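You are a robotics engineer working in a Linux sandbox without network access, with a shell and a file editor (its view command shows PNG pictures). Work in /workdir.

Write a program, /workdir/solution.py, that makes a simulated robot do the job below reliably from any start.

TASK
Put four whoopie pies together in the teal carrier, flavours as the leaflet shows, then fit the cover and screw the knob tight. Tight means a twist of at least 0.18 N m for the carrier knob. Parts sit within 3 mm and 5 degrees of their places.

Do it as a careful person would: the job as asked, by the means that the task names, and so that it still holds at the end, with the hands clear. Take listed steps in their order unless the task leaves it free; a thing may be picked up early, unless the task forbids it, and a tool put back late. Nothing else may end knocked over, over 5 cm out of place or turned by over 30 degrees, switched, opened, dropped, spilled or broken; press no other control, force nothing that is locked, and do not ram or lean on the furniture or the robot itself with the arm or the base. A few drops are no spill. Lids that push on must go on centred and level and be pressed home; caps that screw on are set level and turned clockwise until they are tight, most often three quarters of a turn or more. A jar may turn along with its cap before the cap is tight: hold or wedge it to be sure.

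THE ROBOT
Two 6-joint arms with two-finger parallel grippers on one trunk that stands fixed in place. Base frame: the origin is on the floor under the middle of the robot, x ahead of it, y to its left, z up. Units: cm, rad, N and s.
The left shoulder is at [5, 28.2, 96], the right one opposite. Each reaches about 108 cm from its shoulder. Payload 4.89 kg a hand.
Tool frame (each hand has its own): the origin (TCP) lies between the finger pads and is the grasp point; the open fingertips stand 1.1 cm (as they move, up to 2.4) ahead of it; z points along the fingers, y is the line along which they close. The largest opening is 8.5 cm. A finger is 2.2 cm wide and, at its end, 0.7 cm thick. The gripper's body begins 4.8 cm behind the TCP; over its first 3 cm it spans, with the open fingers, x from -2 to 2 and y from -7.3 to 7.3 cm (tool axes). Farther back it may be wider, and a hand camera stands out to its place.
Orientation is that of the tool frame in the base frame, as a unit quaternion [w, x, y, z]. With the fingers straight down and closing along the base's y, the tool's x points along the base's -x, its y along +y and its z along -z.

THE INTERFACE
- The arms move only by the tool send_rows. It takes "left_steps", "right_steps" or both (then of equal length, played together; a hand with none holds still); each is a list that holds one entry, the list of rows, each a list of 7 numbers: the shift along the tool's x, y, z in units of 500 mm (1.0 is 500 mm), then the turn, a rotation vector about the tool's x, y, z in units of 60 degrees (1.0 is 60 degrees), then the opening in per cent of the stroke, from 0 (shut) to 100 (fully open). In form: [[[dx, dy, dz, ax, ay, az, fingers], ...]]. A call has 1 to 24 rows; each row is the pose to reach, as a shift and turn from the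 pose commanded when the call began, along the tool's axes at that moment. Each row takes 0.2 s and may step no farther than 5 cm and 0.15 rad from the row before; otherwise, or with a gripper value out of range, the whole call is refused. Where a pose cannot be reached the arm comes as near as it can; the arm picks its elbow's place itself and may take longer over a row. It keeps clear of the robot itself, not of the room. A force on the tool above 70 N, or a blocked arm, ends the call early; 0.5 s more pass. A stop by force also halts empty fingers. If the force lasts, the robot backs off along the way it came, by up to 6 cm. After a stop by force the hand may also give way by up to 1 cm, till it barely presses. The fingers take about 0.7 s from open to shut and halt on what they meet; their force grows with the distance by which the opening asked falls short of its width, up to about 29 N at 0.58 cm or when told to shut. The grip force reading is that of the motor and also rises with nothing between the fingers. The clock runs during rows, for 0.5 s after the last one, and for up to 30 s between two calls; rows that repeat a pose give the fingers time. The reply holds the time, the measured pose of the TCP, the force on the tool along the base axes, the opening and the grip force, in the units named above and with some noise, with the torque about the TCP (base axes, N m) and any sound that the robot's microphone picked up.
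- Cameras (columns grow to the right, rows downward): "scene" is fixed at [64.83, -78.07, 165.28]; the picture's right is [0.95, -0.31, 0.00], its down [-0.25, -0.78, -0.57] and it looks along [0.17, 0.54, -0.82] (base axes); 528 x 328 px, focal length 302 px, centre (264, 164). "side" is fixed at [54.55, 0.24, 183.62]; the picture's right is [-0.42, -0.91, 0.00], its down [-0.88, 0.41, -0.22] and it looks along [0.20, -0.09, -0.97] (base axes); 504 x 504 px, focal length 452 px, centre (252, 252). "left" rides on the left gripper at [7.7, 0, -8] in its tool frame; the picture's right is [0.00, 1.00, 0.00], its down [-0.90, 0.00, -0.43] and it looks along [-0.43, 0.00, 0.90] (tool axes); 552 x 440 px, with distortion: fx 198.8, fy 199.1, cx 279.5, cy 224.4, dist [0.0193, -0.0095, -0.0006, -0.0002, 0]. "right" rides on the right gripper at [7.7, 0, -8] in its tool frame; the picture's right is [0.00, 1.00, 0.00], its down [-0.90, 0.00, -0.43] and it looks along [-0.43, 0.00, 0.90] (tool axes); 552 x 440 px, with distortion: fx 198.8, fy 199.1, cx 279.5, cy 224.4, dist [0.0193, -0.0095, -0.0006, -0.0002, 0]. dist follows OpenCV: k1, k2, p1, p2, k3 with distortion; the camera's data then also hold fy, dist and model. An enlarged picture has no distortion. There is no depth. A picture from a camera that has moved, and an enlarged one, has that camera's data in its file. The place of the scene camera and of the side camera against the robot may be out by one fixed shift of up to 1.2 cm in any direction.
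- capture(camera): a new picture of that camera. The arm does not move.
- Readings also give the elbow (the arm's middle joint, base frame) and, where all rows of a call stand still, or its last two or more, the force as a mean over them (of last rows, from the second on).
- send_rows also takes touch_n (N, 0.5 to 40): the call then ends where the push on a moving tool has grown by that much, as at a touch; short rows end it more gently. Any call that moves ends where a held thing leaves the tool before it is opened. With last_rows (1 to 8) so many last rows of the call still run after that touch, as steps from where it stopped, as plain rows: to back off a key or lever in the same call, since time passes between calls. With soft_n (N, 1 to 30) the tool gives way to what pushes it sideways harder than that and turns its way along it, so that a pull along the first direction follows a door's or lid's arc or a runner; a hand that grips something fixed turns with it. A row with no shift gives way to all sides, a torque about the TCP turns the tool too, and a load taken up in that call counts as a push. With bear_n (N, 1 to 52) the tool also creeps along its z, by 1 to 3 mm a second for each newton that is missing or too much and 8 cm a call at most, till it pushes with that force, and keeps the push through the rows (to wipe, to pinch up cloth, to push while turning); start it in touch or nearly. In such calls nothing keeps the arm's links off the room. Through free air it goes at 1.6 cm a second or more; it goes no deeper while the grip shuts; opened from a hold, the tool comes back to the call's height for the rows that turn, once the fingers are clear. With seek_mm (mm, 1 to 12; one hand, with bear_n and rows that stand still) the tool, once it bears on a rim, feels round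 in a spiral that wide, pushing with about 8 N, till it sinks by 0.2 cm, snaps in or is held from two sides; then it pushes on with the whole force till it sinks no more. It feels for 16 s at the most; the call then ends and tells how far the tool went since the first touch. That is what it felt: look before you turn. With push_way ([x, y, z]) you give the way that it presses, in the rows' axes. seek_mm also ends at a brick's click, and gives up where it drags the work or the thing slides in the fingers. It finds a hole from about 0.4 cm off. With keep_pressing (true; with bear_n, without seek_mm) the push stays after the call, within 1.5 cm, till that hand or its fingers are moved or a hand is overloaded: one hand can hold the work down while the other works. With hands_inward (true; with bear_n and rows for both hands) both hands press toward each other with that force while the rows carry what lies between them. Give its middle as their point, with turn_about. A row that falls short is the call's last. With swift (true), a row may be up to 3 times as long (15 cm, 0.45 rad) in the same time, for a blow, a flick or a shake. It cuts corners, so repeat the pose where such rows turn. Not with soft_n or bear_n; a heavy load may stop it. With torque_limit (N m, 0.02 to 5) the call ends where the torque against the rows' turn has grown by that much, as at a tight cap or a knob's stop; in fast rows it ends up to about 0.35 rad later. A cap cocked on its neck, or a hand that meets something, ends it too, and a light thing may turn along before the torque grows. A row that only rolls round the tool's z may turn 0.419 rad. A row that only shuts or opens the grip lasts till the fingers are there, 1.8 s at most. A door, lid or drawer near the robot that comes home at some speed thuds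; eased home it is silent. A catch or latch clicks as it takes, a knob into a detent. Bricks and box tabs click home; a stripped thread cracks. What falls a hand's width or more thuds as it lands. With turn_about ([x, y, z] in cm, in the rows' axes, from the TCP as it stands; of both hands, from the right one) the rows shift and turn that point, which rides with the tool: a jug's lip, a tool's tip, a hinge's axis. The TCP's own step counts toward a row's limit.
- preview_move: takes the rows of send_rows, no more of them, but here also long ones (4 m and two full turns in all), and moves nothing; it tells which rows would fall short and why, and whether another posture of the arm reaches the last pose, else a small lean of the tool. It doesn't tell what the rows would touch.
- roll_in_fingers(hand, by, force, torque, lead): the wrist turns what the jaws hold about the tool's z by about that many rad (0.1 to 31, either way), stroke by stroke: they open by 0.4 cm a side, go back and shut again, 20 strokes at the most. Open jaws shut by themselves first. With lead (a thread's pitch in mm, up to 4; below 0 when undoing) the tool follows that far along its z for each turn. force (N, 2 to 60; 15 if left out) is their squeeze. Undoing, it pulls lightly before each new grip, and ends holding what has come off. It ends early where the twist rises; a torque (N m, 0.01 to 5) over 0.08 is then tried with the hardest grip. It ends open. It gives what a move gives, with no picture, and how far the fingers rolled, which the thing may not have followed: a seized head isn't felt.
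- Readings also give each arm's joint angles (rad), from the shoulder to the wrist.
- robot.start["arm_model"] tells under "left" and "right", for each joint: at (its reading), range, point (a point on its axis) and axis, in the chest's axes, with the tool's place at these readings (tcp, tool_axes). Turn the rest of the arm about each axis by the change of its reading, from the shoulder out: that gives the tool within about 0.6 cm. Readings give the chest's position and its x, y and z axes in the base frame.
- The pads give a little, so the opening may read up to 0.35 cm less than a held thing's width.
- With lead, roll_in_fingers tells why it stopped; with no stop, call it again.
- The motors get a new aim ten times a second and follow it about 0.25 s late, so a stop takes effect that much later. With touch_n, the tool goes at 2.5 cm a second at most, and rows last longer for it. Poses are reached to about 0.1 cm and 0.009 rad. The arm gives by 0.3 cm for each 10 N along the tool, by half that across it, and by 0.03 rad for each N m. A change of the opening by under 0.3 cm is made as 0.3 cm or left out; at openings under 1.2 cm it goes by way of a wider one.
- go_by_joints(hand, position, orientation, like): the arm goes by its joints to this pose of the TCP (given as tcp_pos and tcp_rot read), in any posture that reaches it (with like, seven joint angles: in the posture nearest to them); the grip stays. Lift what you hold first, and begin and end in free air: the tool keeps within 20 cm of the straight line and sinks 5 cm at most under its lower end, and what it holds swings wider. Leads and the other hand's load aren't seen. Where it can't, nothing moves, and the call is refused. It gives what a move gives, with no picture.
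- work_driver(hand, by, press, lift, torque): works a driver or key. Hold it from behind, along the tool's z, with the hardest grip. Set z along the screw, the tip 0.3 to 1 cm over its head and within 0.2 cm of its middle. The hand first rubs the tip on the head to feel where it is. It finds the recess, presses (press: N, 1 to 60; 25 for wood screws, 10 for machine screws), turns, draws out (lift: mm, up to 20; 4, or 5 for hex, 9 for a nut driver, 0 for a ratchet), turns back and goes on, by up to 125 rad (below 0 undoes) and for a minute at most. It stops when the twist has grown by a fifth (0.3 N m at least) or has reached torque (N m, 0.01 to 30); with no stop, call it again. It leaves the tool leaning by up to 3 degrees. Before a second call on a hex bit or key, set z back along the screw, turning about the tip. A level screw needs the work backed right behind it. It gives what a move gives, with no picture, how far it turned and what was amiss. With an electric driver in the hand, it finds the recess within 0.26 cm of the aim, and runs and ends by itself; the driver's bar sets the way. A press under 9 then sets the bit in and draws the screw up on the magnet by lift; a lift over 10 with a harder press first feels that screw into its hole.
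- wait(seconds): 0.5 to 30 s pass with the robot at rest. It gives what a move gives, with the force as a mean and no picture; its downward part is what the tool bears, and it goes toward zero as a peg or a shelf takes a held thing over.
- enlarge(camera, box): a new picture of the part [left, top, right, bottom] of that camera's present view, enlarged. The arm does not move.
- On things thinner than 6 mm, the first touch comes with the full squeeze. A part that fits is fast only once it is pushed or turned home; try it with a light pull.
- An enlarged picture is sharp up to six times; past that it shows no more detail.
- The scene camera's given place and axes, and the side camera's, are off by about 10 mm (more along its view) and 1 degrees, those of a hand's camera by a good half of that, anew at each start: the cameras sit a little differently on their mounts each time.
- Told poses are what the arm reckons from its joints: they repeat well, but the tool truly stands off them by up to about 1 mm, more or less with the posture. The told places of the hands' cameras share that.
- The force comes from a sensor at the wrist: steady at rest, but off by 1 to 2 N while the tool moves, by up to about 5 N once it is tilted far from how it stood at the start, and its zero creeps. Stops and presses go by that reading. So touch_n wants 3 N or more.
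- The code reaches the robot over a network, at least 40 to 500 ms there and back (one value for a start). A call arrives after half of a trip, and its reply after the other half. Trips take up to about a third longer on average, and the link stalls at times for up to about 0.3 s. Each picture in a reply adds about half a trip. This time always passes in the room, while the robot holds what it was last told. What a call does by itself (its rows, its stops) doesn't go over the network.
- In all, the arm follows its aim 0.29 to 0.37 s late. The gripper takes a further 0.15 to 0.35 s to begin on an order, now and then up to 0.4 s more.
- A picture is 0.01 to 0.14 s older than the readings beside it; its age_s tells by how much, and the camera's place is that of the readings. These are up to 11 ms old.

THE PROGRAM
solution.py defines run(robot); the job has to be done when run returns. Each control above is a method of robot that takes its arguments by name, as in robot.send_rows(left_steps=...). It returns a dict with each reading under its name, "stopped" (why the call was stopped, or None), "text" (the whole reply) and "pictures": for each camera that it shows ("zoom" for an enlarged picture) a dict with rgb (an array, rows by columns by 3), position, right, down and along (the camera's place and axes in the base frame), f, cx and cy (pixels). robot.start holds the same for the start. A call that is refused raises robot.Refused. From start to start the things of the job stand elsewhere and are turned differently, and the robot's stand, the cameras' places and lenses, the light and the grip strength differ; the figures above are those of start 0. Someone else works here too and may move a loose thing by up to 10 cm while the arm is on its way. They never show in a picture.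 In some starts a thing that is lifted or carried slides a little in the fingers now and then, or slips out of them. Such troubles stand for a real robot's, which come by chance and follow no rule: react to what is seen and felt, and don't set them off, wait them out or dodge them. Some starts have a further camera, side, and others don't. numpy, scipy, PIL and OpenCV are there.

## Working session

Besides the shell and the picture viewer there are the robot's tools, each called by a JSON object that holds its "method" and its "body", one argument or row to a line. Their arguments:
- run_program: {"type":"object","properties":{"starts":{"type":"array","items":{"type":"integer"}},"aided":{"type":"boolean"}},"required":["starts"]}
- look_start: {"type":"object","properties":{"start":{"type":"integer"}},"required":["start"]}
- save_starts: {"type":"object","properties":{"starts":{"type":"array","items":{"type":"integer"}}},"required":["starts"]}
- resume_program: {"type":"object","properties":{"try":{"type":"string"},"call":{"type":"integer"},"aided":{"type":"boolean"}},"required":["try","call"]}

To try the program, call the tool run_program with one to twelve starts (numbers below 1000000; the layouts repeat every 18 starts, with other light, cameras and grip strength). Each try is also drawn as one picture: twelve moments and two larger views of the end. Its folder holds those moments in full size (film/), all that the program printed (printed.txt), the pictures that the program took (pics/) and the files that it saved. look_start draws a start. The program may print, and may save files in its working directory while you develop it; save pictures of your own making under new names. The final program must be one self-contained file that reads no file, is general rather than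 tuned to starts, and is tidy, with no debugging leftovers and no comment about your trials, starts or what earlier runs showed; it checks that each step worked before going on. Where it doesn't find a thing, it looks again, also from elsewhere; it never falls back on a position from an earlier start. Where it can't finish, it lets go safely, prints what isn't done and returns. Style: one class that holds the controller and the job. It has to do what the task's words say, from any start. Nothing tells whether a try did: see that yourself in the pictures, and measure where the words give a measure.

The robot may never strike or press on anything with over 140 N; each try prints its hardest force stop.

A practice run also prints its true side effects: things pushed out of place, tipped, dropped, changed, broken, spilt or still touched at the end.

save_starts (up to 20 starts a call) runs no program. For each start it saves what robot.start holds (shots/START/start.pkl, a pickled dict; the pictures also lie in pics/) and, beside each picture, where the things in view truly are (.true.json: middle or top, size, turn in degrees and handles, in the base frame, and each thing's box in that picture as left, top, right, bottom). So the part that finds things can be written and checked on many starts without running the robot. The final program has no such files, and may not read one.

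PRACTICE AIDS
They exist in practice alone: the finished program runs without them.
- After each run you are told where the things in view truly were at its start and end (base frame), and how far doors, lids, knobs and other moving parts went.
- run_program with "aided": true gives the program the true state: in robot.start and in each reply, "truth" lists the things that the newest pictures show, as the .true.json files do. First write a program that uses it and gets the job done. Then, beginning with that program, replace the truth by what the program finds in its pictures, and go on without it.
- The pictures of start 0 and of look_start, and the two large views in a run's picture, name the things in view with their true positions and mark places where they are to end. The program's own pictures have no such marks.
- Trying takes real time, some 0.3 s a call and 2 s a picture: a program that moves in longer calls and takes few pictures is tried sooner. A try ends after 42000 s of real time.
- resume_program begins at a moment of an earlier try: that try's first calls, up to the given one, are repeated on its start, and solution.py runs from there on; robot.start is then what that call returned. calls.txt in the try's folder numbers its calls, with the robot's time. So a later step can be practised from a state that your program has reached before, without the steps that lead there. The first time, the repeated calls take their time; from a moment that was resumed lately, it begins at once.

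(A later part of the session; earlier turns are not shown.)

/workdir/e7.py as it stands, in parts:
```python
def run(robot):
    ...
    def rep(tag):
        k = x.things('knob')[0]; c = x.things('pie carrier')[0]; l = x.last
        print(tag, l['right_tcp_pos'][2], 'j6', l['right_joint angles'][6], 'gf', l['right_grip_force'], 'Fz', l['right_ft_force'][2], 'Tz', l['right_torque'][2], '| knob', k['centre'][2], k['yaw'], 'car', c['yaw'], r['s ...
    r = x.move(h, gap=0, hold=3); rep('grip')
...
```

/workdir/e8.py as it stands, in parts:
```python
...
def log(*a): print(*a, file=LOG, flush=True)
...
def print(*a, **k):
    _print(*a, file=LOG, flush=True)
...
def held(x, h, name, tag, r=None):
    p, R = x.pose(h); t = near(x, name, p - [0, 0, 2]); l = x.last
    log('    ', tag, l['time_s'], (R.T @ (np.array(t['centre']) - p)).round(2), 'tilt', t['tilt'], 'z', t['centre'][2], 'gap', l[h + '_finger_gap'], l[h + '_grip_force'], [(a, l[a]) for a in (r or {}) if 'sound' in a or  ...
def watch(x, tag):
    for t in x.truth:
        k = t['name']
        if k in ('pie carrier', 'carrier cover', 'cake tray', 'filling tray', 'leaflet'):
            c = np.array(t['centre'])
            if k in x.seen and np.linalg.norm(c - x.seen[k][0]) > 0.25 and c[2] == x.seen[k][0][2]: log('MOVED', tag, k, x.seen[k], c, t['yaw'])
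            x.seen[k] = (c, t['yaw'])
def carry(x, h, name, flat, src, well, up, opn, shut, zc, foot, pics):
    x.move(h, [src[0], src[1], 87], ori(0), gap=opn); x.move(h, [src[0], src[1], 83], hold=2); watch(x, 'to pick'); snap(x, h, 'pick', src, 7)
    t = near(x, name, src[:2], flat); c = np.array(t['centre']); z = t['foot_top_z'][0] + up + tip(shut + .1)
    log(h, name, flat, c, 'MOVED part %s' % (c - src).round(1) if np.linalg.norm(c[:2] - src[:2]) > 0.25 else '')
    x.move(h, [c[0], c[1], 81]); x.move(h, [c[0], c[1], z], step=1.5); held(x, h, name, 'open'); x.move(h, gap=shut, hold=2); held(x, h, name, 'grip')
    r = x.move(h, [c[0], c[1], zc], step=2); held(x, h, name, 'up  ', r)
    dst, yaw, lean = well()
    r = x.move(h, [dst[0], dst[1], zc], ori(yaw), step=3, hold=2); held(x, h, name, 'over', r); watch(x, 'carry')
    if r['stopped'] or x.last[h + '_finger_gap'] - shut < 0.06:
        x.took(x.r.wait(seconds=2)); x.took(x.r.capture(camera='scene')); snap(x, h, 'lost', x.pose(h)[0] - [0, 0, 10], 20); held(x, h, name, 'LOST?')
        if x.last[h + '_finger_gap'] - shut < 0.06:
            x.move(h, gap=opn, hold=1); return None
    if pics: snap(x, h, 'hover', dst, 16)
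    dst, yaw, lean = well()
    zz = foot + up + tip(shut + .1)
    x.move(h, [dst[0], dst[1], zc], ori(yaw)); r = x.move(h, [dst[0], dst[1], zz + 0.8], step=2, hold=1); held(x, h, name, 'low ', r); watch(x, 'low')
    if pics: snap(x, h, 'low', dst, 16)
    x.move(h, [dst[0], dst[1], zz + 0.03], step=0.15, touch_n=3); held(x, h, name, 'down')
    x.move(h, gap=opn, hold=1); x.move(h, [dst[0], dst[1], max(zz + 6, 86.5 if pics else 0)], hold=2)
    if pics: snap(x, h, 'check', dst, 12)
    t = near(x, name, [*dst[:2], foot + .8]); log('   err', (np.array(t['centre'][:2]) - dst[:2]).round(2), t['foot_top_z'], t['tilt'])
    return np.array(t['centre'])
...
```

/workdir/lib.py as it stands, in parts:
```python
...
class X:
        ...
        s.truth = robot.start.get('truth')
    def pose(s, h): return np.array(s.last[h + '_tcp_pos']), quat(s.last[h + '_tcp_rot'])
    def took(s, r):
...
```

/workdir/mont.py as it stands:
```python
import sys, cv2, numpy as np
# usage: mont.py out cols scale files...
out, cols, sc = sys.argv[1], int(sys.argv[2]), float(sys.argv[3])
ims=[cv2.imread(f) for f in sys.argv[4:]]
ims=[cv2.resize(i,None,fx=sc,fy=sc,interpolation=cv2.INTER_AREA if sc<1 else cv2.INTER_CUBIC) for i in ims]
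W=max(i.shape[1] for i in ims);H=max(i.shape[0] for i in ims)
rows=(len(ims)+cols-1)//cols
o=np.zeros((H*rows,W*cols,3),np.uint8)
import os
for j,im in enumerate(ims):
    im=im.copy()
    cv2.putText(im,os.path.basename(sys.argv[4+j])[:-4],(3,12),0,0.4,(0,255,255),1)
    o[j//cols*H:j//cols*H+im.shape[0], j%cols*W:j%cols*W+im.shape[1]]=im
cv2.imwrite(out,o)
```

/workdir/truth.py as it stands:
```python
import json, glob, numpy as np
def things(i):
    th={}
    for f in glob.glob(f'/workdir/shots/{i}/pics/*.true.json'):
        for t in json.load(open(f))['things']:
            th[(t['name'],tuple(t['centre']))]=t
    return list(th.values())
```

```bash
cd /workdir && cat > vis.py <<'E'
import numpy as np, cv2, pickle, glob
from types import SimpleNamespace as NS
from scipy.spatial.transform import Rotation as Rot
from scipy.optimize import least_squares
from truth import things
def quat(q): return Rot.from_quat([q[1], q[2], q[3], q[0]]).as_matrix()
CAP = np.array([(2.5,0),(2.7,.2),(2.7,.55),(2.5,.97),(2.0,1.38),(1.25,1.7)])
SHAPES = {'top': CAP, 'bottom': CAP*[1,-1]+[0,1.8], 'filling': np.array([(2.3,1.3)]), 'knob': np.array([(1.7,1.4),(1.7,2.8),(1.5,3.0)]),
          'hub': np.array([(1.9,6.3),(1.9,7.8)]), 'carrier': np.array([(10.5,0),(10.5,.6)])}
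def load(f, mount=np.zeros(6)):
    d = pickle.load(open(f,'rb')); p = d['pic']; h = 'left' if '_left' in f else 'right'
    lg = np.log(cv2.GaussianBlur(p['rgb'].astype(np.float32),(0,0),1.0)+4)
    feat = np.dstack([lg[...,0]-lg[...,1], lg[...,2]-lg[...,1], lg.mean(2)])
    v = NS(rgb=p['rgb'], feat=feat, told=(p['position'], np.array([p['right'],p['down'],p['along']]).T), f=p['f'], c=np.array([p['cx'],p['cy']]),
           tcp=np.array(d['last'][h+'_tcp_pos']), R=quat(d['last'][h+'_tcp_rot']), gap=d['last'][h+'_finger_gap'], truth=d['truth'], hand=h, name=f)
    v.free = np.ones(p['rgb'].shape[:2], np.float32)
    seat(v, mount); mask(v)
    return v
def seat(v, m):
    v.pos = v.told[0] + v.told[1] @ m[:3]; v.axes = v.told[1] @ Rot.from_rotvec(m[3:6]).as_matrix()
def project(v, P):
    q = (P - v.pos) @ v.axes
    return v.c + v.f * q[..., :2] / np.maximum(q[..., 2:], 1e-3)
def ground(v, uv, z):
    ray = np.concatenate([(uv - v.c) / v.f, np.ones_like(uv[..., :1])], -1) @ v.axes.T
    return v.pos + ray * ((z - v.pos[2]) / ray[..., 2])[..., None]
def sample(img, uv):
    uv = uv.astype(np.float32)
    return cv2.remap(img, uv[..., 0], uv[..., 1], cv2.INTER_LINEAR, borderMode=cv2.BORDER_CONSTANT, borderValue=0)
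def tip(g): return np.interp(g, [0, 3.2, 4.4, 5, 6.4, 8.5], [2.4, 2.35, 2.2, 2.1, 1.79, 1.1])
def finger(gap, side, pad=0.):
    t = tip(gap)
    return np.array([(sx * (x + pad), side * (gap / 2 + y), t - z) for sx in (-1, 1)
        for x, z, ys in ((1.1, -pad, (-pad, .7 + pad)), (1.1, 3.8, (-pad, 1.9 + pad)), (2.0, 7.0, (-pad, 3.4 + pad))) for y in ys])
def mask(v, pad=0.15):
    for side in (-1, 1):
        uv = project(v, v.tcp + finger(v.gap, side, pad) @ v.R.T)
        cv2.fillConvexPoly(v.free, cv2.convexHull(np.round(uv).astype(np.int32)), 0)
def outline(v, shape, c, n=96):
    a = np.arange(n) * 2 * np.pi / n
    d = np.c_[np.cos(a), np.sin(a), np.zeros(n)]
    reach = ((d[:, :2] @ (c - v.pos)[:2])[:, None] + shape[:, 0]) / (v.pos[2] - c[2] - shape[:, 1])
    rh = shape[reach.argmax(1)]
    return d, rh, c + d * rh[:, :1] + [0, 0, 1] * rh[:, 1:]
def edges(v, shape, c, span, wl=0.3, n=96):
    d, rh, P = outline(v, shape, c, n)
    step = 0.5 * np.linalg.norm(c - v.pos) / v.f
    k = 3
    s = np.arange(-int(span / step) - k - 1, int(span / step) + k + 2) * step
    uv = project(v, P[:, None] + s[:, None] * d[:, None])
    F = sample(v.feat, uv); ok = sample(v.free, uv) > .99
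    inner = project(v, (P - d * (span + .25))[None])
    m = sample(v.free, inner)[0] > .99
    if m.sum() < 5: return None
    mu = np.median(sample(v.feat, inner)[0][m], 0)
    D = np.linalg.norm(F[..., :2] - mu[:2], axis=-1)
    e = D[:, 2*k:] - D[:, :-2*k] + wl * np.abs(F[:, 2*k:, 2] - F[:, :-2*k, 2])
    s = s[k:-k]; i = e[:, 1:-1].argmax(1) + 1; r = np.arange(n)
    a, b, cc = e[r, i-1], e[r, i], e[r, i+1]
    good = ok.all(1) & (b >= a) & (b >= cc) & (b > 0.02)
    off = s[i] + step * np.clip((a - cc) / (2 * (a - 2*b + cc) - 1e-9), -.5, .5)
    return NS(uv=project(v, P + off[:, None] * d)[good], rh=rh[good], w=b[good], n=ok.all(1).sum(), mu=mu)
def miss(v, e, c):
    return np.linalg.norm(ground(v, e.uv, c[2] + e.rh[:, 1])[:, :2] - c[:2], axis=1) - e.rh[:, 0]
def fit(v, shape, c, free=3, spans=(.8, .4, .2), wl=.3):
    c = np.array(c, float)
    for span in spans:
        e = edges(v, shape, c, span, wl)
        if e is None or len(e.uv) < 12: return None
        x = least_squares(lambda x: miss(v, e, np.r_[x, c[free:]]), c[:free], loss='cauchy', f_scale=span / 5).x
        c = np.r_[x, c[free:]]
    e.res = miss(v, e, c); e.c = c; e.q = (np.abs(e.res) < .08).sum() / max(e.n, 1)
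    return e
def kind(t):
    n = t['name']
    if 'cap' in n: return 'bottom' if t['tilt'] > 90 else 'top'
    for k, w in (('filling', 'filling'), ('knob', 'knob'), ('hub', 'cover'), ('carrier', 'pie carrier')):
        if w in n and 'tray' not in n: return k
def foot(t): return np.array([*t['centre'][:2], t['foot_top_z'][0]])
def draw(v, es):
    im = np.clip((v.rgb[..., ::-1] / 255.) ** .7 * 300, 0, 255).astype(np.uint8).copy()
    im[(v.free < .5) & (cv2.dilate(v.free, np.ones((3, 3))) > .5)] = (255, 0, 255)
    for e in es:
        for p, r in zip(e.uv, e.res): cv2.circle(im, tuple(np.round(p).astype(int)), 1, (0, 255, 0) if abs(r) < .08 else (0, 0, 255), -1)
    return im
E
cat > t1.py <<'E'
from vis import *
import sys
st=int(sys.argv[1]); T=[t for t in things(st) if kind(t)]
out=[]
for hand in ('left','right'):
    V=[load(f) for f in sorted(glob.glob(f'runs/011_start{st}/0*_{hand}_cal.pkl'))]
    for j,v in enumerate(V):
        es=[]
        for t in T:
            e=fit(v,SHAPES[kind(t)],foot(t),spans=(1,.5,.25),wl=.3)
            if e is not None and e.n>50:
                es.append(e)
                if j==0: print(hand,j,t['name'],kind(t),(e.c-foot(t)).round(2),round(e.q,2),e.n,e.res.std().round(3),e.mu.round(2))
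        cv2.imwrite(f'v/{hand}{j}.png',draw(v,es))
E
python t1.py 9 && python mont.py v/a.png 3 1 v/left[015].png v/right[015].png
```

```text
left 0 chocolate cake cap bottom [ 0.13 -0.33 -0.26] 0.89 90 0.051 [ 0.32 -0.15  3.6 ]
left 0 chocolate cake cap top [ 0.29 -0.24 -0.32] 1.0 96 0.014 [ 0.37 -0.21  3.3 ]
left 0 red velvet cake cap bottom [ 0.17 -0.34 -0.2 ] 1.0 96 0.016 [ 0.95 -0.02  3.8 ]
left 0 red velvet cake cap top [ 0.4  -0.25 -0.45] 1.0 96 0.018 [ 1.1  -0.06  3.54]
left 0 chocolate cake cap bottom [ 0.22 -0.21 -0.33] 1.0 80 0.017 [ 0.35 -0.18  3.31]
left 0 chocolate cake cap top [ 0.19 -0.16 -0.19] 1.0 96 0.01 [ 0.36 -0.2   3.46]
left 0 vanilla cake cap bottom [ 0.17 -0.34 -0.17] 1.0 96 0.01 [ 0.21 -0.57  4.5 ]
left 0 vanilla cake cap top [-0.13 -0.17  0.07] 0.95 65 0.047 [ 0.22 -0.6   4.27]
right 0 marshmallow filling filling [-0.51 -0.69  1.33] 0.96 96 0.045 [-0.02 -0.05  4.32]
right 0 marshmallow filling filling [ 0.15 -0.33  0.98] 1.0 96 0.041 [-0.01 -0.02  4.94]
right 0 mint filling filling [ 0.21 -0.65  1.18] 0.99 96 0.042 [-0.3  -0.2   4.86]
right 0 strawberry filling filling [-0.71 -0.81  2.17] 0.66 96 0.071 [0.39 0.12 4.06]
```

View /workdir/v/a.png

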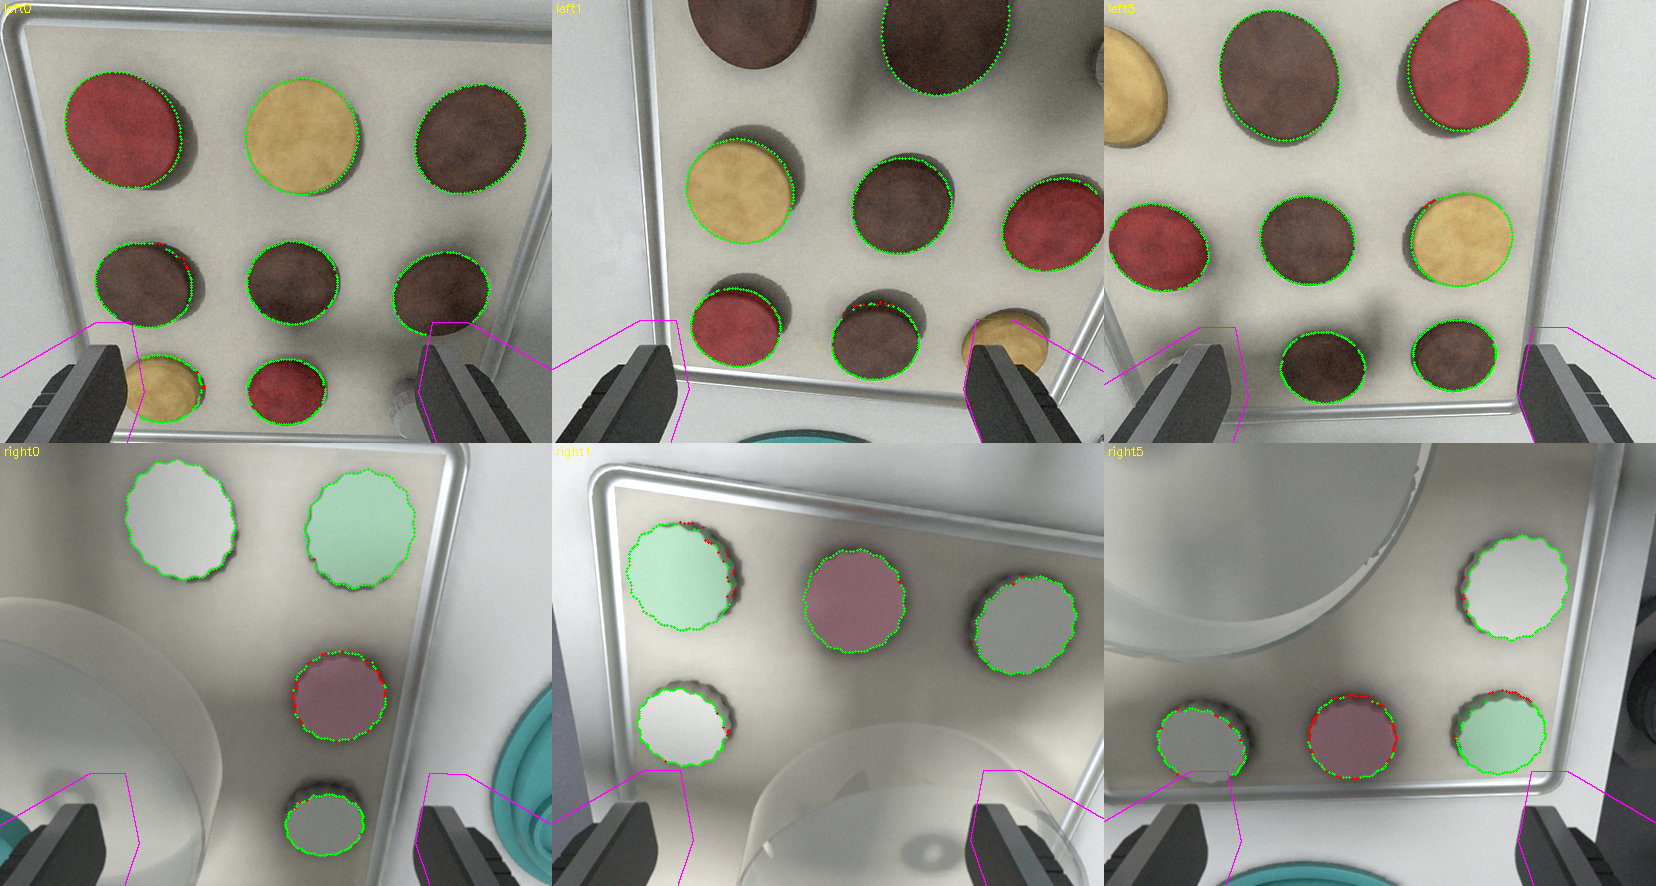

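```bash
cd /workdir && cat > t2.py <<'E'
from vis import *
import sys,time
def ba(V,T,extra=False,use=None):
    m=np.zeros(6); C=np.array([foot(t) for t in T]); dz=0; ex=np.zeros(2)
    for spans in ((1,.5,.25),(.3,.2)):
        obs=[]
        for i,v in enumerate(V):
            if use and i not in use: continue
            seat(v,m)
            for j,t in enumerate(T):
                e=fit(v,SHAPES[kind(t)],C[j],spans=spans)
                if e is not None and e.n>60 and e.q>.6: obs.append((v,j,e))
        seen=sorted({j for _,j,_ in obs})
        def res(x):
            for v in V: seat(v,x[:6])
            out=[]
            for v,j,e in obs:
                k=seen.index(j); f=v.f; v.f=f*(1+x[8]*extra)
                out.append(miss(v,e,np.r_[x[9+2*k:11+2*k],foot(T[j])[2]+x[6]])-x[7]); v.f=f
            return np.concatenate(out+[x[:3]*.02/.5,x[3:6]*.02/.01,x[7:9]*.01])
        x=least_squares(res,np.r_[m,dz,0,0,C[seen,:2].ravel()],loss='cauchy',f_scale=.04,x_scale='jac').x
        m=x[:6]; dz=x[6]; C[seen,:2]=x[9:].reshape(-1,2); C[:,2]=[foot(t)[2]+dz for t in T]
    err=np.array([C[j]-foot(T[j]) for j in seen])
    return m,x[6:9],err,np.median(np.abs(res(x))),len(obs)
if __name__=='__main__':
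  M={}
  for st in (1,3,5,7,9,10,13,15):
    for hand in ('left','right'):
        V=[load(f) for f in sorted(glob.glob(f'runs/011_start{st}/0*_{hand}_cal.pkl'))]
        T=[t for t in things(st) if kind(t) in (('top','bottom') if hand=='left' else ('filling',))]
        t0=time.time(); m,x,err,r,n=ba(V,T)
        M[st,hand]=m
        print(st,hand,m[:3].round(2),np.degrees(m[3:]).round(2),'dz,dr,df',x.round(3),'err',err.mean(0).round(2),'sd',err.std(0)[:2].round(2),'res',r.round(3),n,round(time.time()-t0,1))
  pickle.dump(M,open('mounts.pkl','wb'))
E
python t2.py
```

```text
1 left [-0.02  0.56 -0.53] [0.19 0.22 0.22] dz,dr,df [-0.074  0.011 -0.   ] err [ 0.05  0.08 -0.07] sd [0.07 0.07] res 0.018 41 1.0
1 right [-0.34  0.34 -0.34] [ 0.8  -0.46  0.07] dz,dr,df [-0.012  0.072 -0.   ] err [-0.04 -0.07 -0.01] sd [0.11 0.06] res 0.041 24 0.5
3 left [0.78 0.33 0.1 ] [0.16 0.23 0.16] dz,dr,df [-0.086  0.009  0.   ] err [ 0.    0.18 -0.09] sd [0.1  0.08] res 0.019 40 1.1
3 right [-0.09  0.12 -0.04] [ 0.9  -0.82  0.18] dz,dr,df [ 0.002  0.066 -0.   ] err [0.06 0.06 0.  ] sd [0.1  0.05] res 0.041 24 0.5
5 left [0.15 0.43 0.39] [0.79 0.06 0.86] dz,dr,df [-0.008  0.013  0.   ] err [ 0.18  0.05 -0.01] sd [0.07 0.07] res 0.021 40 1.1
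5 right [0.4  0.36 0.75] [-0.01  0.28 -0.07] dz,dr,df [0.034 0.054 0.   ] err [-0.01 -0.    0.03] sd [0.12 0.06] res 0.042 24 0.5
7 left [-0.76  0.15 -0.63] [ 0.33  0.48 -0.05] dz,dr,df [-0.025  0.008  0.   ] err [ 0.09 -0.09 -0.03] sd [0.07 0.05] res 0.019 43 1.0
7 right [ 0.19 -0.02  0.15] [-0.14 -0.52  0.  ] dz,dr,df [ 0.093  0.037 -0.   ] err [ 0.03 -0.13  0.09] sd [0.17 0.06] res 0.042 24 0.4
9 left [ 0.23 -0.18 -0.44] [-0.45 -0.09 -0.02] dz,dr,df [-0.044  0.027 -0.   ] err [ 0.11 -0.09 -0.04] sd [0.1  0.11] res 0.021 41 1.0
9 right [ 0.4  -0.17  0.76] [ 0.58  0.34 -0.61] dz,dr,df [ 0.096  0.031 -0.   ] err [-0.01 -0.03  0.1 ] sd [0.19 0.07] res 0.039 24 0.5
10 left [-0.21  0.22 -1.05] [ 0.37 -0.17  0.45] dz,dr,df [-0.096  0.022 -0.   ] err [ 0.05 -0.09 -0.1 ] sd [0.07 0.09] res 0.019 40 1.1
10 right [ 0.14  0.46 -0.56] [ 0.25  0.18 -0.68] dz,dr,df [0.155 0.051 0.   ] err [-0.    0.08  0.15] sd [0.16 0.07] res 0.04 24 0.4
13 left [-0.07 -0.03  0.26] [-0.03 -0.24  0.2 ] dz,dr,df [-0.036 -0.005  0.   ] err [-0.09  0.05 -0.04] sd [0.06 0.06] res 0.018 41 0.9
13 right [-0.26  0.01  0.84] [-0.27 -0.44 -0.15] dz,dr,df [ 0.203 -0.012  0.   ] err [-0.01 -0.04  0.2 ] sd [0.32 0.2 ] res 0.041 24 0.5
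15 left [ 0.28 -0.4  -1.31] [ 0.15  0.31 -0.38] dz,dr,df [ 0.036  0.006 -0.   ] err [0.12 0.08 0.04] sd [0.09 0.06] res 0.021 43 1.0
15 right [ 0.32  0.19 -0.29] [-0.49  0.84 -0.31] dz,dr,df [ 0.019  0.065 -0.   ] err [ 0.07 -0.12  0.02] sd [0.11 0.04] res 0.04 24 0.5
```

```bash
cd /workdir && cat > t3.py <<'E'
from t2 import *
for st in (1,3,5,7,9,10,13,15):
    hand='left'
    V=[load(f) for f in sorted(glob.glob(f'runs/011_start{st}/0*_{hand}_cal.pkl'))]
    T=[t for t in things(st) if kind(t) in ('top','bottom')]
    m,x,err,r,n=ba(V,T,True)
    print(st,hand,m[:3].round(2),np.degrees(m[3:]).round(2),'dz,dr,df',x.round(3),'err',err.mean(0).round(2),'sd',err.std(0)[:2].round(2),'res',r.round(3),n)
    if st in(9,3):
        m,x,err,r,n=ba(V,T,False)
        for t,e in zip(T,err): print('   ',kind(t),t['name'][:5],t['centre'],e.round(2))
        for v in V:
            seat(v,m); es=[(fit(v,SHAPES[kind(t)],foot(t),spans=(.5,.25)),t) for t in T]
            print('  view',[ (e.c-foot(t)).round(2).tolist() for e,t in es if e is not None and e.n>90][:4])
E
python t3.py
```

```text
1 left [-0.02  0.58 -0.24] [0.27 0.22 0.21] dz,dr,df [-0.066  0.005 -0.011] err [ 0.05  0.08 -0.07] sd [0.06 0.05] res 0.017 41
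3 left [0.78 0.37 0.44] [0.26 0.24 0.17] dz,dr,df [-0.078 -0.    -0.013] err [-0.01  0.18 -0.08] sd [0.09 0.06] res 0.018 40
    bottom choco [82.4, 10.2, 75.3] [ 0.03  0.17 -0.09]
    top choco [81.8, 18.8, 75.3] [-0.01  0.21 -0.09]
    bottom red v [73.8, 9.6, 75.3] [-0.    0.06 -0.09]
    top red v [90.3, 19.5, 75.3] [ 0.18  0.2  -0.09]
    bottom choco [81.1, 27.4, 75.3] [-0.08  0.24 -0.09]
    top choco [72.5, 26.7, 75.3] [-0.13  0.34 -0.09]
    bottom vanil [73.2, 18.2, 75.3] [-0.11  0.1  -0.09]
    top vanil [91.0, 10.9, 75.3] [ 0.14  0.15 -0.09]
  view [[0.01, 0.21, -0.09], [-0.02, 0.08, -0.02], [0.26, 0.21, -0.17], [-0.09, 0.24, -0.06]]
  view [[0.02, 0.28, -0.0], [-0.04, 0.19, -0.06], [0.01, 0.1, -0.07], [-0.05, 0.19, 0.09]]
  view [[-0.05, 0.26, -0.01], [-0.03, 0.18, -0.02], [-0.04, 0.14, 0.01], [0.17, 0.17, -0.07]]
  view [[-0.02, 0.22, -0.13], [-0.01, 0.08, -0.04], [-0.13, 0.29, 0.02], [-0.09, 0.11, 0.07]]
  view [[-0.05, 0.12, -0.01], [-0.02, 0.21, -0.05], [0.21, 0.23, -0.14], [-0.2, 0.08, -0.01]]
  view [[-0.01, 0.27, -0.13], [-0.08, 0.19, -0.05], [-0.13, 0.32, -0.03], [-0.07, 0.02, 0.13]]
5 left [0.16 0.46 0.58] [0.87 0.05 0.86] dz,dr,df [-0.009  0.01  -0.008] err [ 0.18  0.05 -0.01] sd [0.07 0.07] res 0.021 40
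7 left [-0.75  0.18 -0.34] [ 0.41  0.47 -0.04] dz,dr,df [-0.01  -0.001 -0.01 ] err [ 0.08 -0.09 -0.01] sd [0.05 0.03] res 0.018 43
9 left [ 0.23 -0.15 -0.07] [-0.35 -0.08 -0.03] dz,dr,df [-0.03   0.016 -0.013] err [ 0.1  -0.09 -0.03] sd [0.07 0.09] res 0.02 41
    bottom choco [81.6, 8.4, 75.3] [ 0.08 -0.22 -0.04]
    top choco [81.9, 16.9, 75.3] [ 0.15 -0.04 -0.04]
    bottom red v [73.0, 8.7, 75.3] [ 0.   -0.21 -0.04]
    top red v [90.5, 16.6, 75.3] [ 0.28 -0.07 -0.04]
    bottom choco [82.2, 25.5, 75.3] [ 0.09  0.01 -0.04]
    top choco [73.6, 25.8, 75.3] [ 0.03  0.12 -0.04]
    bottom vanil [73.3, 17.3, 75.3] [ 0.01 -0.14 -0.04]
    top vanil [90.2, 8.0, 75.3] [ 0.22 -0.14 -0.04]
  view [[0.08, -0.04, 0.12], [-0.03, -0.13, 0.17], [0.15, -0.06, 0.09], [0.01, 0.04, 0.15]]
  view [[0.03, -0.05, 0.18], [0.08, -0.03, 0.17], [0.05, -0.04, 0.18], [0.06, -0.04, 0.27]]
  view [[-0.06, -0.08, 0.08], [-0.01, 0.02, 0.21], [-0.08, 0.04, 0.21], [0.05, -0.01, 0.16]]
  view [[0.09, -0.04, 0.03], [0.02, -0.14, 0.12], [0.02, 0.03, 0.17], [0.03, -0.14, 0.17]]
  view [[-0.1, -0.27, 0.19], [0.01, -0.13, 0.19], [0.11, -0.12, 0.1], [-0.08, -0.2, 0.12]]
  view [[0.06, -0.25, 0.16], [0.12, -0.06, 0.05], [0.06, -0.17, 0.13], [0.06, -0.07, 0.17]]
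10 left [-0.21  0.24 -0.8 ] [ 0.43 -0.17  0.44] dz,dr,df [-0.086  0.015 -0.009] err [ 0.04 -0.09 -0.09] sd [0.06 0.08] res 0.019 40
13 left [-0.08 -0.    0.54] [ 0.05 -0.23  0.2 ] dz,dr,df [-0.027 -0.012 -0.011] err [-0.1   0.05 -0.03] sd [0.05 0.06] res 0.017 41
15 left [ 0.28 -0.38 -1.08] [ 0.22  0.31 -0.39] dz,dr,df [ 0.04   0.001 -0.008] err [0.12 0.08 0.04] sd [0.08 0.05] res 0.021 43
```

```bash
cd /workdir && cat > t4.py <<'E'
from vis import *
import collections, json
S=collections.defaultdict(list)
for st in range(18):
    s=pickle.load(open(f'shots/{st}/start.pkl','rb'))
    for cam in ('left','right','side','scene'):
        if cam not in s['pictures']: continue
        p=s['pictures'][cam]
        lg=np.log(cv2.GaussianBlur(p['rgb'].astype(np.float32),(0,0),1.0)+4)
        feat=np.dstack([lg[...,0]-lg[...,1], lg[...,2]-lg[...,1], lg.mean(2)])
        br=feat[...,2]>np.percentile(feat[...,2],70)
        w=np.median(feat[br],0); S['ref '+cam].append(w)
        for t in json.load(open(f'shots/{st}/pics/000_{cam}.true.json'))['things']:
            if kind(t) in (None,'hub'): continue
            b=t['box']; u,v=int((b[0]+b[2])/2),int((b[1]+b[3])/2)
            if kind(t)=='carrier': u=int(.75*b[0]+.25*b[2])
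            if min(b[2]-b[0],b[3]-b[1])<10 or b[0]<2 or b[1]<2 or b[2]>feat.shape[1]-3 or b[3]>feat.shape[0]-3: continue
            S[t['name']].append(feat[v-1:v+2,u-1:u+2].mean((0,1))); S[t['name']+' wb'].append(S[t['name']][-1]-w)
for k in sorted(S):
    a=np.array(S[k]); print(k.ljust(26),len(a),*[np.percentile(a[:,i],[3,50,97]).round(2) for i in range(3)])
E
python t4.py
```

```text
Traceback (most recent call last):
  File "/workdir/t4.py", line 15, in <module>
    b=t['box']; u,v=int((b[0]+b[2])/2),int((b[1]+b[3])/2)
      ~^^^^^^^
KeyError: 'box'
```

```bash
cd /workdir && python - <<'E'
import json
print(json.load(open('shots/1/pics/000_left.true.json'))['things'][0])
E
sed -i "s/b=t\['box'\]/b=[x for k,x in t.items() if 'box' in k or 'px' in k or 'pict' in k][0]/" t4.py; python t4.py
```

```text
{'name': 'pie carrier', 'centre': [84.8, -7.7, 78.8], 'size': [21.0, 21.0, 9.6], 'yaw': -96.0, 'tilt': 0, 'foot_top_z': [74.0, 83.6], 'box': [-8, 204, 99, 288]}Traceback (most recent call last):
  File "/workdir/t4.py", line 15, in <module>
    b=[x for k,x in t.items() if 'box' in k or 'px' in k or 'pict' in k][0]; u,v=int((b[0]+b[2])/2),int((b[1]+b[3])/2)
      ~~~~~~~~~~~~~~~~~~~~~~~~~~~~~~~~~~~~~~~~~~~~~~~~~~~~~~~~~~~~~~~~~~^^^
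IndexError: list index out of range
```

```bash
cd /workdir && sed -i "s/b=\[x for k,x in t.items() if 'box' in k or 'px' in k or 'pict' in k\]\[0\]/b=t.get('box',[0,0,0,0])/" t4.py; python t4.py
```

```text
carrier knob               63 [-0.04  0.01  0.05] [-0.06 -0.02  0.01] [4.9  5.09 5.32]
carrier knob wb            63 [-0.01 -0.    0.01] [-0.01  0.    0.02] [-0.13  0.08  0.27]
chocolate cake cap         280 [0.27 0.35 0.4 ] [-0.23 -0.16 -0.1 ] [3.49 3.75 4.04]
chocolate cake cap wb      280 [0.3  0.34 0.37] [-0.18 -0.14 -0.09] [-1.47 -1.26 -1.09]
marshmallow filling        119 [-0.02  0.02  0.07] [-0.09 -0.04 -0.  ] [4.93 5.15 5.44]
marshmallow filling wb     119 [-0.01  0.01  0.03] [-0.04 -0.02  0.  ] [-0.04  0.13  0.35]
mint filling               59 [-0.34 -0.28 -0.22] [-0.29 -0.23 -0.18] [4.36 4.83 5.19]
mint filling wb            59 [-0.31 -0.28 -0.26] [-0.25 -0.21 -0.19] [-0.62 -0.21  0.09]
pie carrier                68 [-0.86 -0.76 -0.62] [-0.05 -0.01  0.03] [3.57 4.21 4.56]
pie carrier wb             68 [-0.85 -0.77 -0.66] [-0.01  0.02  0.03] [-1.37 -0.79 -0.61]
red velvet cake cap        139 [0.93 1.06 1.12] [-0.09 -0.03  0.02] [3.57 3.86 4.19]
red velvet cake cap wb     139 [0.93 1.04 1.1 ] [-0.04 -0.01  0.02] [-1.42 -1.14 -0.93]
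ref left                   18 [-0.03  0.02  0.05] [-0.06 -0.03  0.  ] [4.77 4.93 5.13]
ref right                  18 [-0.02  0.    0.05] [-0.06 -0.03  0.01] [4.89 5.02 5.21]
ref scene                  18 [-0.05  0.01  0.06] [-0.07 -0.01  0.02] [4.89 5.04 5.26]
ref side                   18 [-0.03 -0.    0.05] [-0.06 -0.02  0.01] [4.89 5.02 5.1 ]
strawberry filling         60 [0.29 0.4  0.45] [0.06 0.12 0.16] [4.22 4.91 5.25]
strawberry filling wb      60 [0.29 0.39 0.42] [0.12 0.14 0.16] [-0.89 -0.12  0.19]
vanilla cake cap           127 [0.19 0.24 0.3 ] [-0.65 -0.59 -0.52] [4.39 4.65 4.92]
vanilla cake cap wb        127 [0.21 0.23 0.26] [-0.61 -0.57 -0.53] [-0.56 -0.38 -0.15]
```

```bash
cd /workdir && python - <<'E'
import cv2,numpy as np
fs=[('011_start9/033_right_pick',(130,90,390,360)),('011_start9/034_right_hover',(140,200,400,443)),('011_start9/036_right_check',(150,130,410,400)),('011_start9/041_right_pick',(130,90,390,360)),
    ('011_start13/033_right_pick',(130,90,390,360)),('011_start13/037_right_pick',(130,90,390,360)),('011_start9/074_right_pick',(130,90,390,360)),('011_start9/076_right_low',(150,180,410,443))]
o=np.zeros((2*540,4*480,3),np.uint8)
for i,(f,b) in enumerate(fs):
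    import glob
    g=glob.glob('runs/'+f[:-10]+'*.png') if not glob.glob('runs/'+f+'.png') else ['runs/'+f+'.png']
    im=cv2.imread(g[0])[b[1]:b[3],b[0]:b[2]].astype(float); im=(im-im.min())/(np.percentile(im,99.5)-im.min())
    o[i//4*540:i//4*540+500,i%4*480:i%4*480+480]=cv2.resize(np.clip(im*255,0,255).astype(np.uint8),(480,500),interpolation=cv2.INTER_CUBIC)
cv2.imwrite('v/a.png',o)
E
```

```text
(no output)
```

View /workdir/v/a.png

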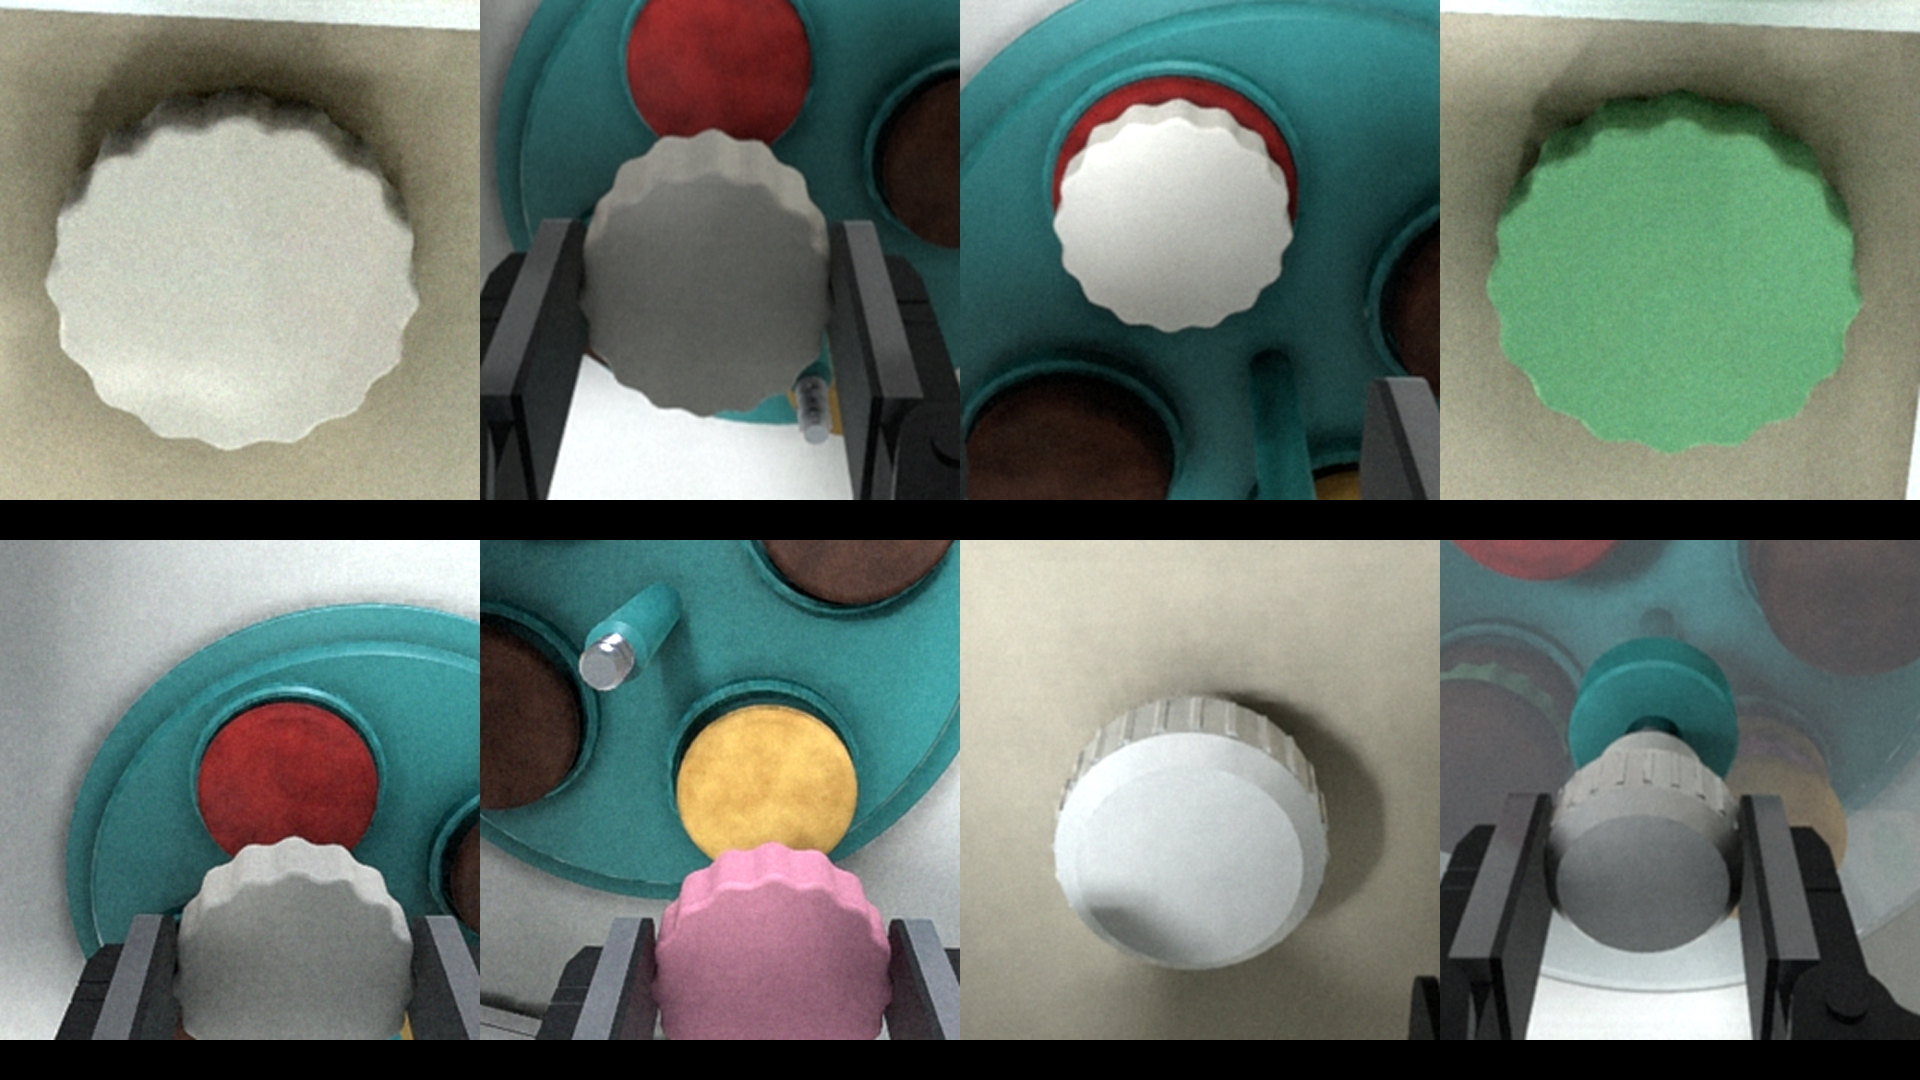

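```bash
cd /workdir && cat >> vis.py <<'E'
COLOURS = {'white': (.01, -.03), 'chocolate': (.35, -.16), 'mint': (-.28, -.22), 'teal': (-.76, -.01), 'red': (1.05, -.03), 'pink': (.39, .12), 'vanilla': (.23, -.58)}
SHAPES['filling'] = np.array([(2.3, 0), (2.4, .15), (2.4, 1.15), (2.3, 1.3)])
FACE = {'filling': np.array([(2.36, 1.22)]), 'knob': np.array([(1.65, 2.7)])}
def colour(mu): return min(COLOURS, key=lambda k: np.hypot(*(mu[:2] - COLOURS[k])))
def plan(v, mid, half, z, px=6):
    g = np.arange(-half, half, 1 / px)
    P = np.dstack([*np.meshgrid(mid[0] + g, mid[1] + g, indexing='ij'), np.full((len(g),) * 2, z)])
    uv = project(v, P)
    blur = max(.5, v.f / (v.pos[2] - z) / px * .5)
    return P, sample(cv2.GaussianBlur(v.feat, (0, 0), blur), uv), cv2.erode((sample(v.free, uv) > .99).astype(np.float32), np.ones((3, 3)))
def rings(v, mid, half, z, r, px=6, least=.3):
    P, F, free = plan(v, mid, half + r, z, px)
    gx, gy = np.gradient(F * np.float32([1, 1, .4]), axis=(0, 1))
    G = ((gx + 1j * gy) ** 2).sum(-1)
    G = G / (((gx**2 + gy**2).sum(-1)) + .015 ** 2) * free
    k = np.arange(-int((r + .6) * px), int((r + .6) * px) + 1) / px
    w = k[:, None] + 1j * k
    ring = np.exp(-((abs(w) - r) / .2) ** 2 / 2); ring /= ring.sum()
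    K = ring * np.exp(2j * np.angle(w))
    f = lambda a, b: cv2.filter2D(a.astype(np.float32), -1, b.astype(np.float32), borderType=cv2.BORDER_CONSTANT)
    seen = f(free, ring)
    S = (f(G.real, K.real) + f(G.imag, K.imag)) / np.maximum(seen, .6)
    top = (S == cv2.dilate(S, np.ones((2 * px + 1,) * 2))) & (S > least)
    core = (abs(w) < r - .5) & (abs(w) > .45 * r)
    out = []
    for i, j in np.argwhere(top):
        a = np.linspace(0, 6.28, 24); ii = np.clip((i + .65 * r * px * np.cos(a)).astype(int), 0, len(S) - 1); jj = np.clip((j + .65 * r * px * np.sin(a)).astype(int), 0, len(S) - 1)
        m = free[ii, jj] > .5
        if m.sum() > 6: out.append((S[i, j], P[i, j], np.median(F[ii, jj][m], 0)))
    return sorted(out, key=lambda o: -o[0])
E
cat > t5.py <<'E'
from vis import *
import time
M=pickle.load(open('mounts.pkl','rb'))
for st in (1,3,5,7,9,10,13,15):
  T=[t for t in things(st) if kind(t)]
  for hand in ('left','right'):
    v=load(glob.glob(f'runs/011_start{st}/0*_{hand}_survey.pkl')[0]); line=[]; t0=time.time()
    for nm,z,r,ks in (('part',75.5,2.55,('top','bottom','filling')),('knob',76.9,1.7,('knob',)),('hub',81.7,1.9,('hub',)),('car',74.4,10.5,('carrier',))):
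        good=[];bad=[]
        for s,p,mu in rings(v,v.tcp,38,z,r,least=.25):
            t=min([t for t in T if kind(t) in ks],key=lambda t:np.linalg.norm(foot(t)[:2]-p[:2]))
            (good if np.linalg.norm(foot(t)[:2]-p[:2])<1.8 else bad).append('%s%d'%(colour(mu)[:2],s*100))
        line.append('%s %s /%s'%(nm,' '.join(good),' '.join(bad[:4])))
    print(st,hand[0],' | '.join(line),round(time.time()-t0,1))
E
python t5.py
```

```text
1 l part re96 va93 ch91 ch87 re87 va85 ch85 ch85 /te71 te70 te68 te52 | knob wh76 /wh57 va51 re49 ch47 | hub  /re84 va77 ch72 ch68 | car te95 /wh31 wh28 wh26 wh26 0.3
1 r part pi87 mi82 wh61 wh61 /te79 te59 te52 te52 | knob  /te70 mi51 mi47 pi44 | hub te88 /pi89 mi85 wh71 wh67 | car te95 /wh29 0.2
3 l part re97 va93 ch93 ch91 re90 ch88 va87 ch86 /te71 te71 te69 wh41 | knob wh78 /va53 ch50 re48 te46 | hub  /re87 va78 ch74 ch72 | car te94 /ch37 wh32 ch29 wh28 0.2
3 r part pi91 mi88 wh63 wh60 /te79 te71 te67 te65 | knob  /te62 te50 wh43 te42 | hub te78 /pi88 mi86 wh72 wh66 | car te95 /wh30 0.2
5 l part re91 va87 ch81 ch79 re78 va78 ch70 ch68 /te72 te70 wh63 wh51 | knob wh75 /wh71 wh60 va50 re46 | hub  /re68 va68 te63 wh59 | car te86 /ch38 ch34 te31 wh31 0.2
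5 r part pi87 va87 mi84 wh61 wh57 /te82 ch78 te69 te65 | knob  /ch70 te60 va49 va43 | hub te78 /pi83 ch82 va78 mi76 | car te94 /wh26 wh25 wh25 wh25 0.2
7 l part re97 ch93 va92 ch90 re90 va87 ch86 ch86 /te73 te69 wh49 wh41 | knob wh79 /wh56 va54 ch52 re49 | hub  /re86 va78 ch77 ch75 | car te80 /wh34 wh31 wh30 wh30 0.2
7 r part pi89 mi86 wh67 wh59 /te80 te77 te73 te72 | knob  /te64 wh63 wh50 wh46 | hub te85 /pi88 mi82 wh73 te73 | car te95 /wh33 wh30 wh25 0.2
9 l part re95 va91 ch88 re88 ch85 va83 ch81 ch79 /te72 te68 wh38 wh34 | knob wh75 /va51 re47 ch45 te43 | hub  /re80 va77 ch68 re63 | car te92 /wh32 wh28 wh27 wh25 0.2
9 r part pi89 mi85 wh66 va61 wh55 /te84 te66 te66 te62 | knob  /wh67 te66 wh63 wh60 | hub te90 /pi85 mi79 wh71 te63 | car te94 /wh33 wh30 0.2
10 l part re97 va93 ch91 ch89 re89 ch88 va88 ch86 /te73 te72 wh49 mi37 | knob wh77 /wh69 re51 va50 ch48 | hub  /re85 va76 ch74 ch71 | car te80 /ch29 wh27 wh27 wh26 0.2
10 r part pi88 mi83 va67 wh59 wh57 /te79 te65 mi61 te61 | knob  /ch76 ch68 te65 va59 | hub te80 /pi89 mi83 wh70 va68 | car te86 /wh29 wh29 wh26 wh25 0.2
13 l part re96 va91 ch89 ch84 re84 ch81 ch80 va80 /te72 te71 mi64 te60 | knob wh77 /re55 va53 te51 wh49 | hub  /re82 va74 ch70 ch67 | car te95 /wh39 wh33 wh31 te28 0.2
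13 r part pi89 mi84 wh65 wh58 /te82 mi75 te66 te65 | knob  /pi78 wh73 te64 pi58 | hub te82 /pi87 mi80 wh72 wh65 | car te95 /wh32 wh30 wh27 wh26 0.2
15 l part re97 va93 ch92 re91 ch91 ch88 va88 ch85 /te70 te68 wh62 te61 | knob wh77 /wh74 wh60 mi57 wh54 | hub  /re87 va80 ch75 ch75 | car te93 /ch31 wh28 te26 wh26 0.2
15 r part pi86 mi84 wh61 wh57 /va90 te81 te65 te63 | knob  /ch82 te61 te61 va55 | hub te86 /pi86 va84 mi82 wh70 | car te84 /wh27 wh26 0.2
```

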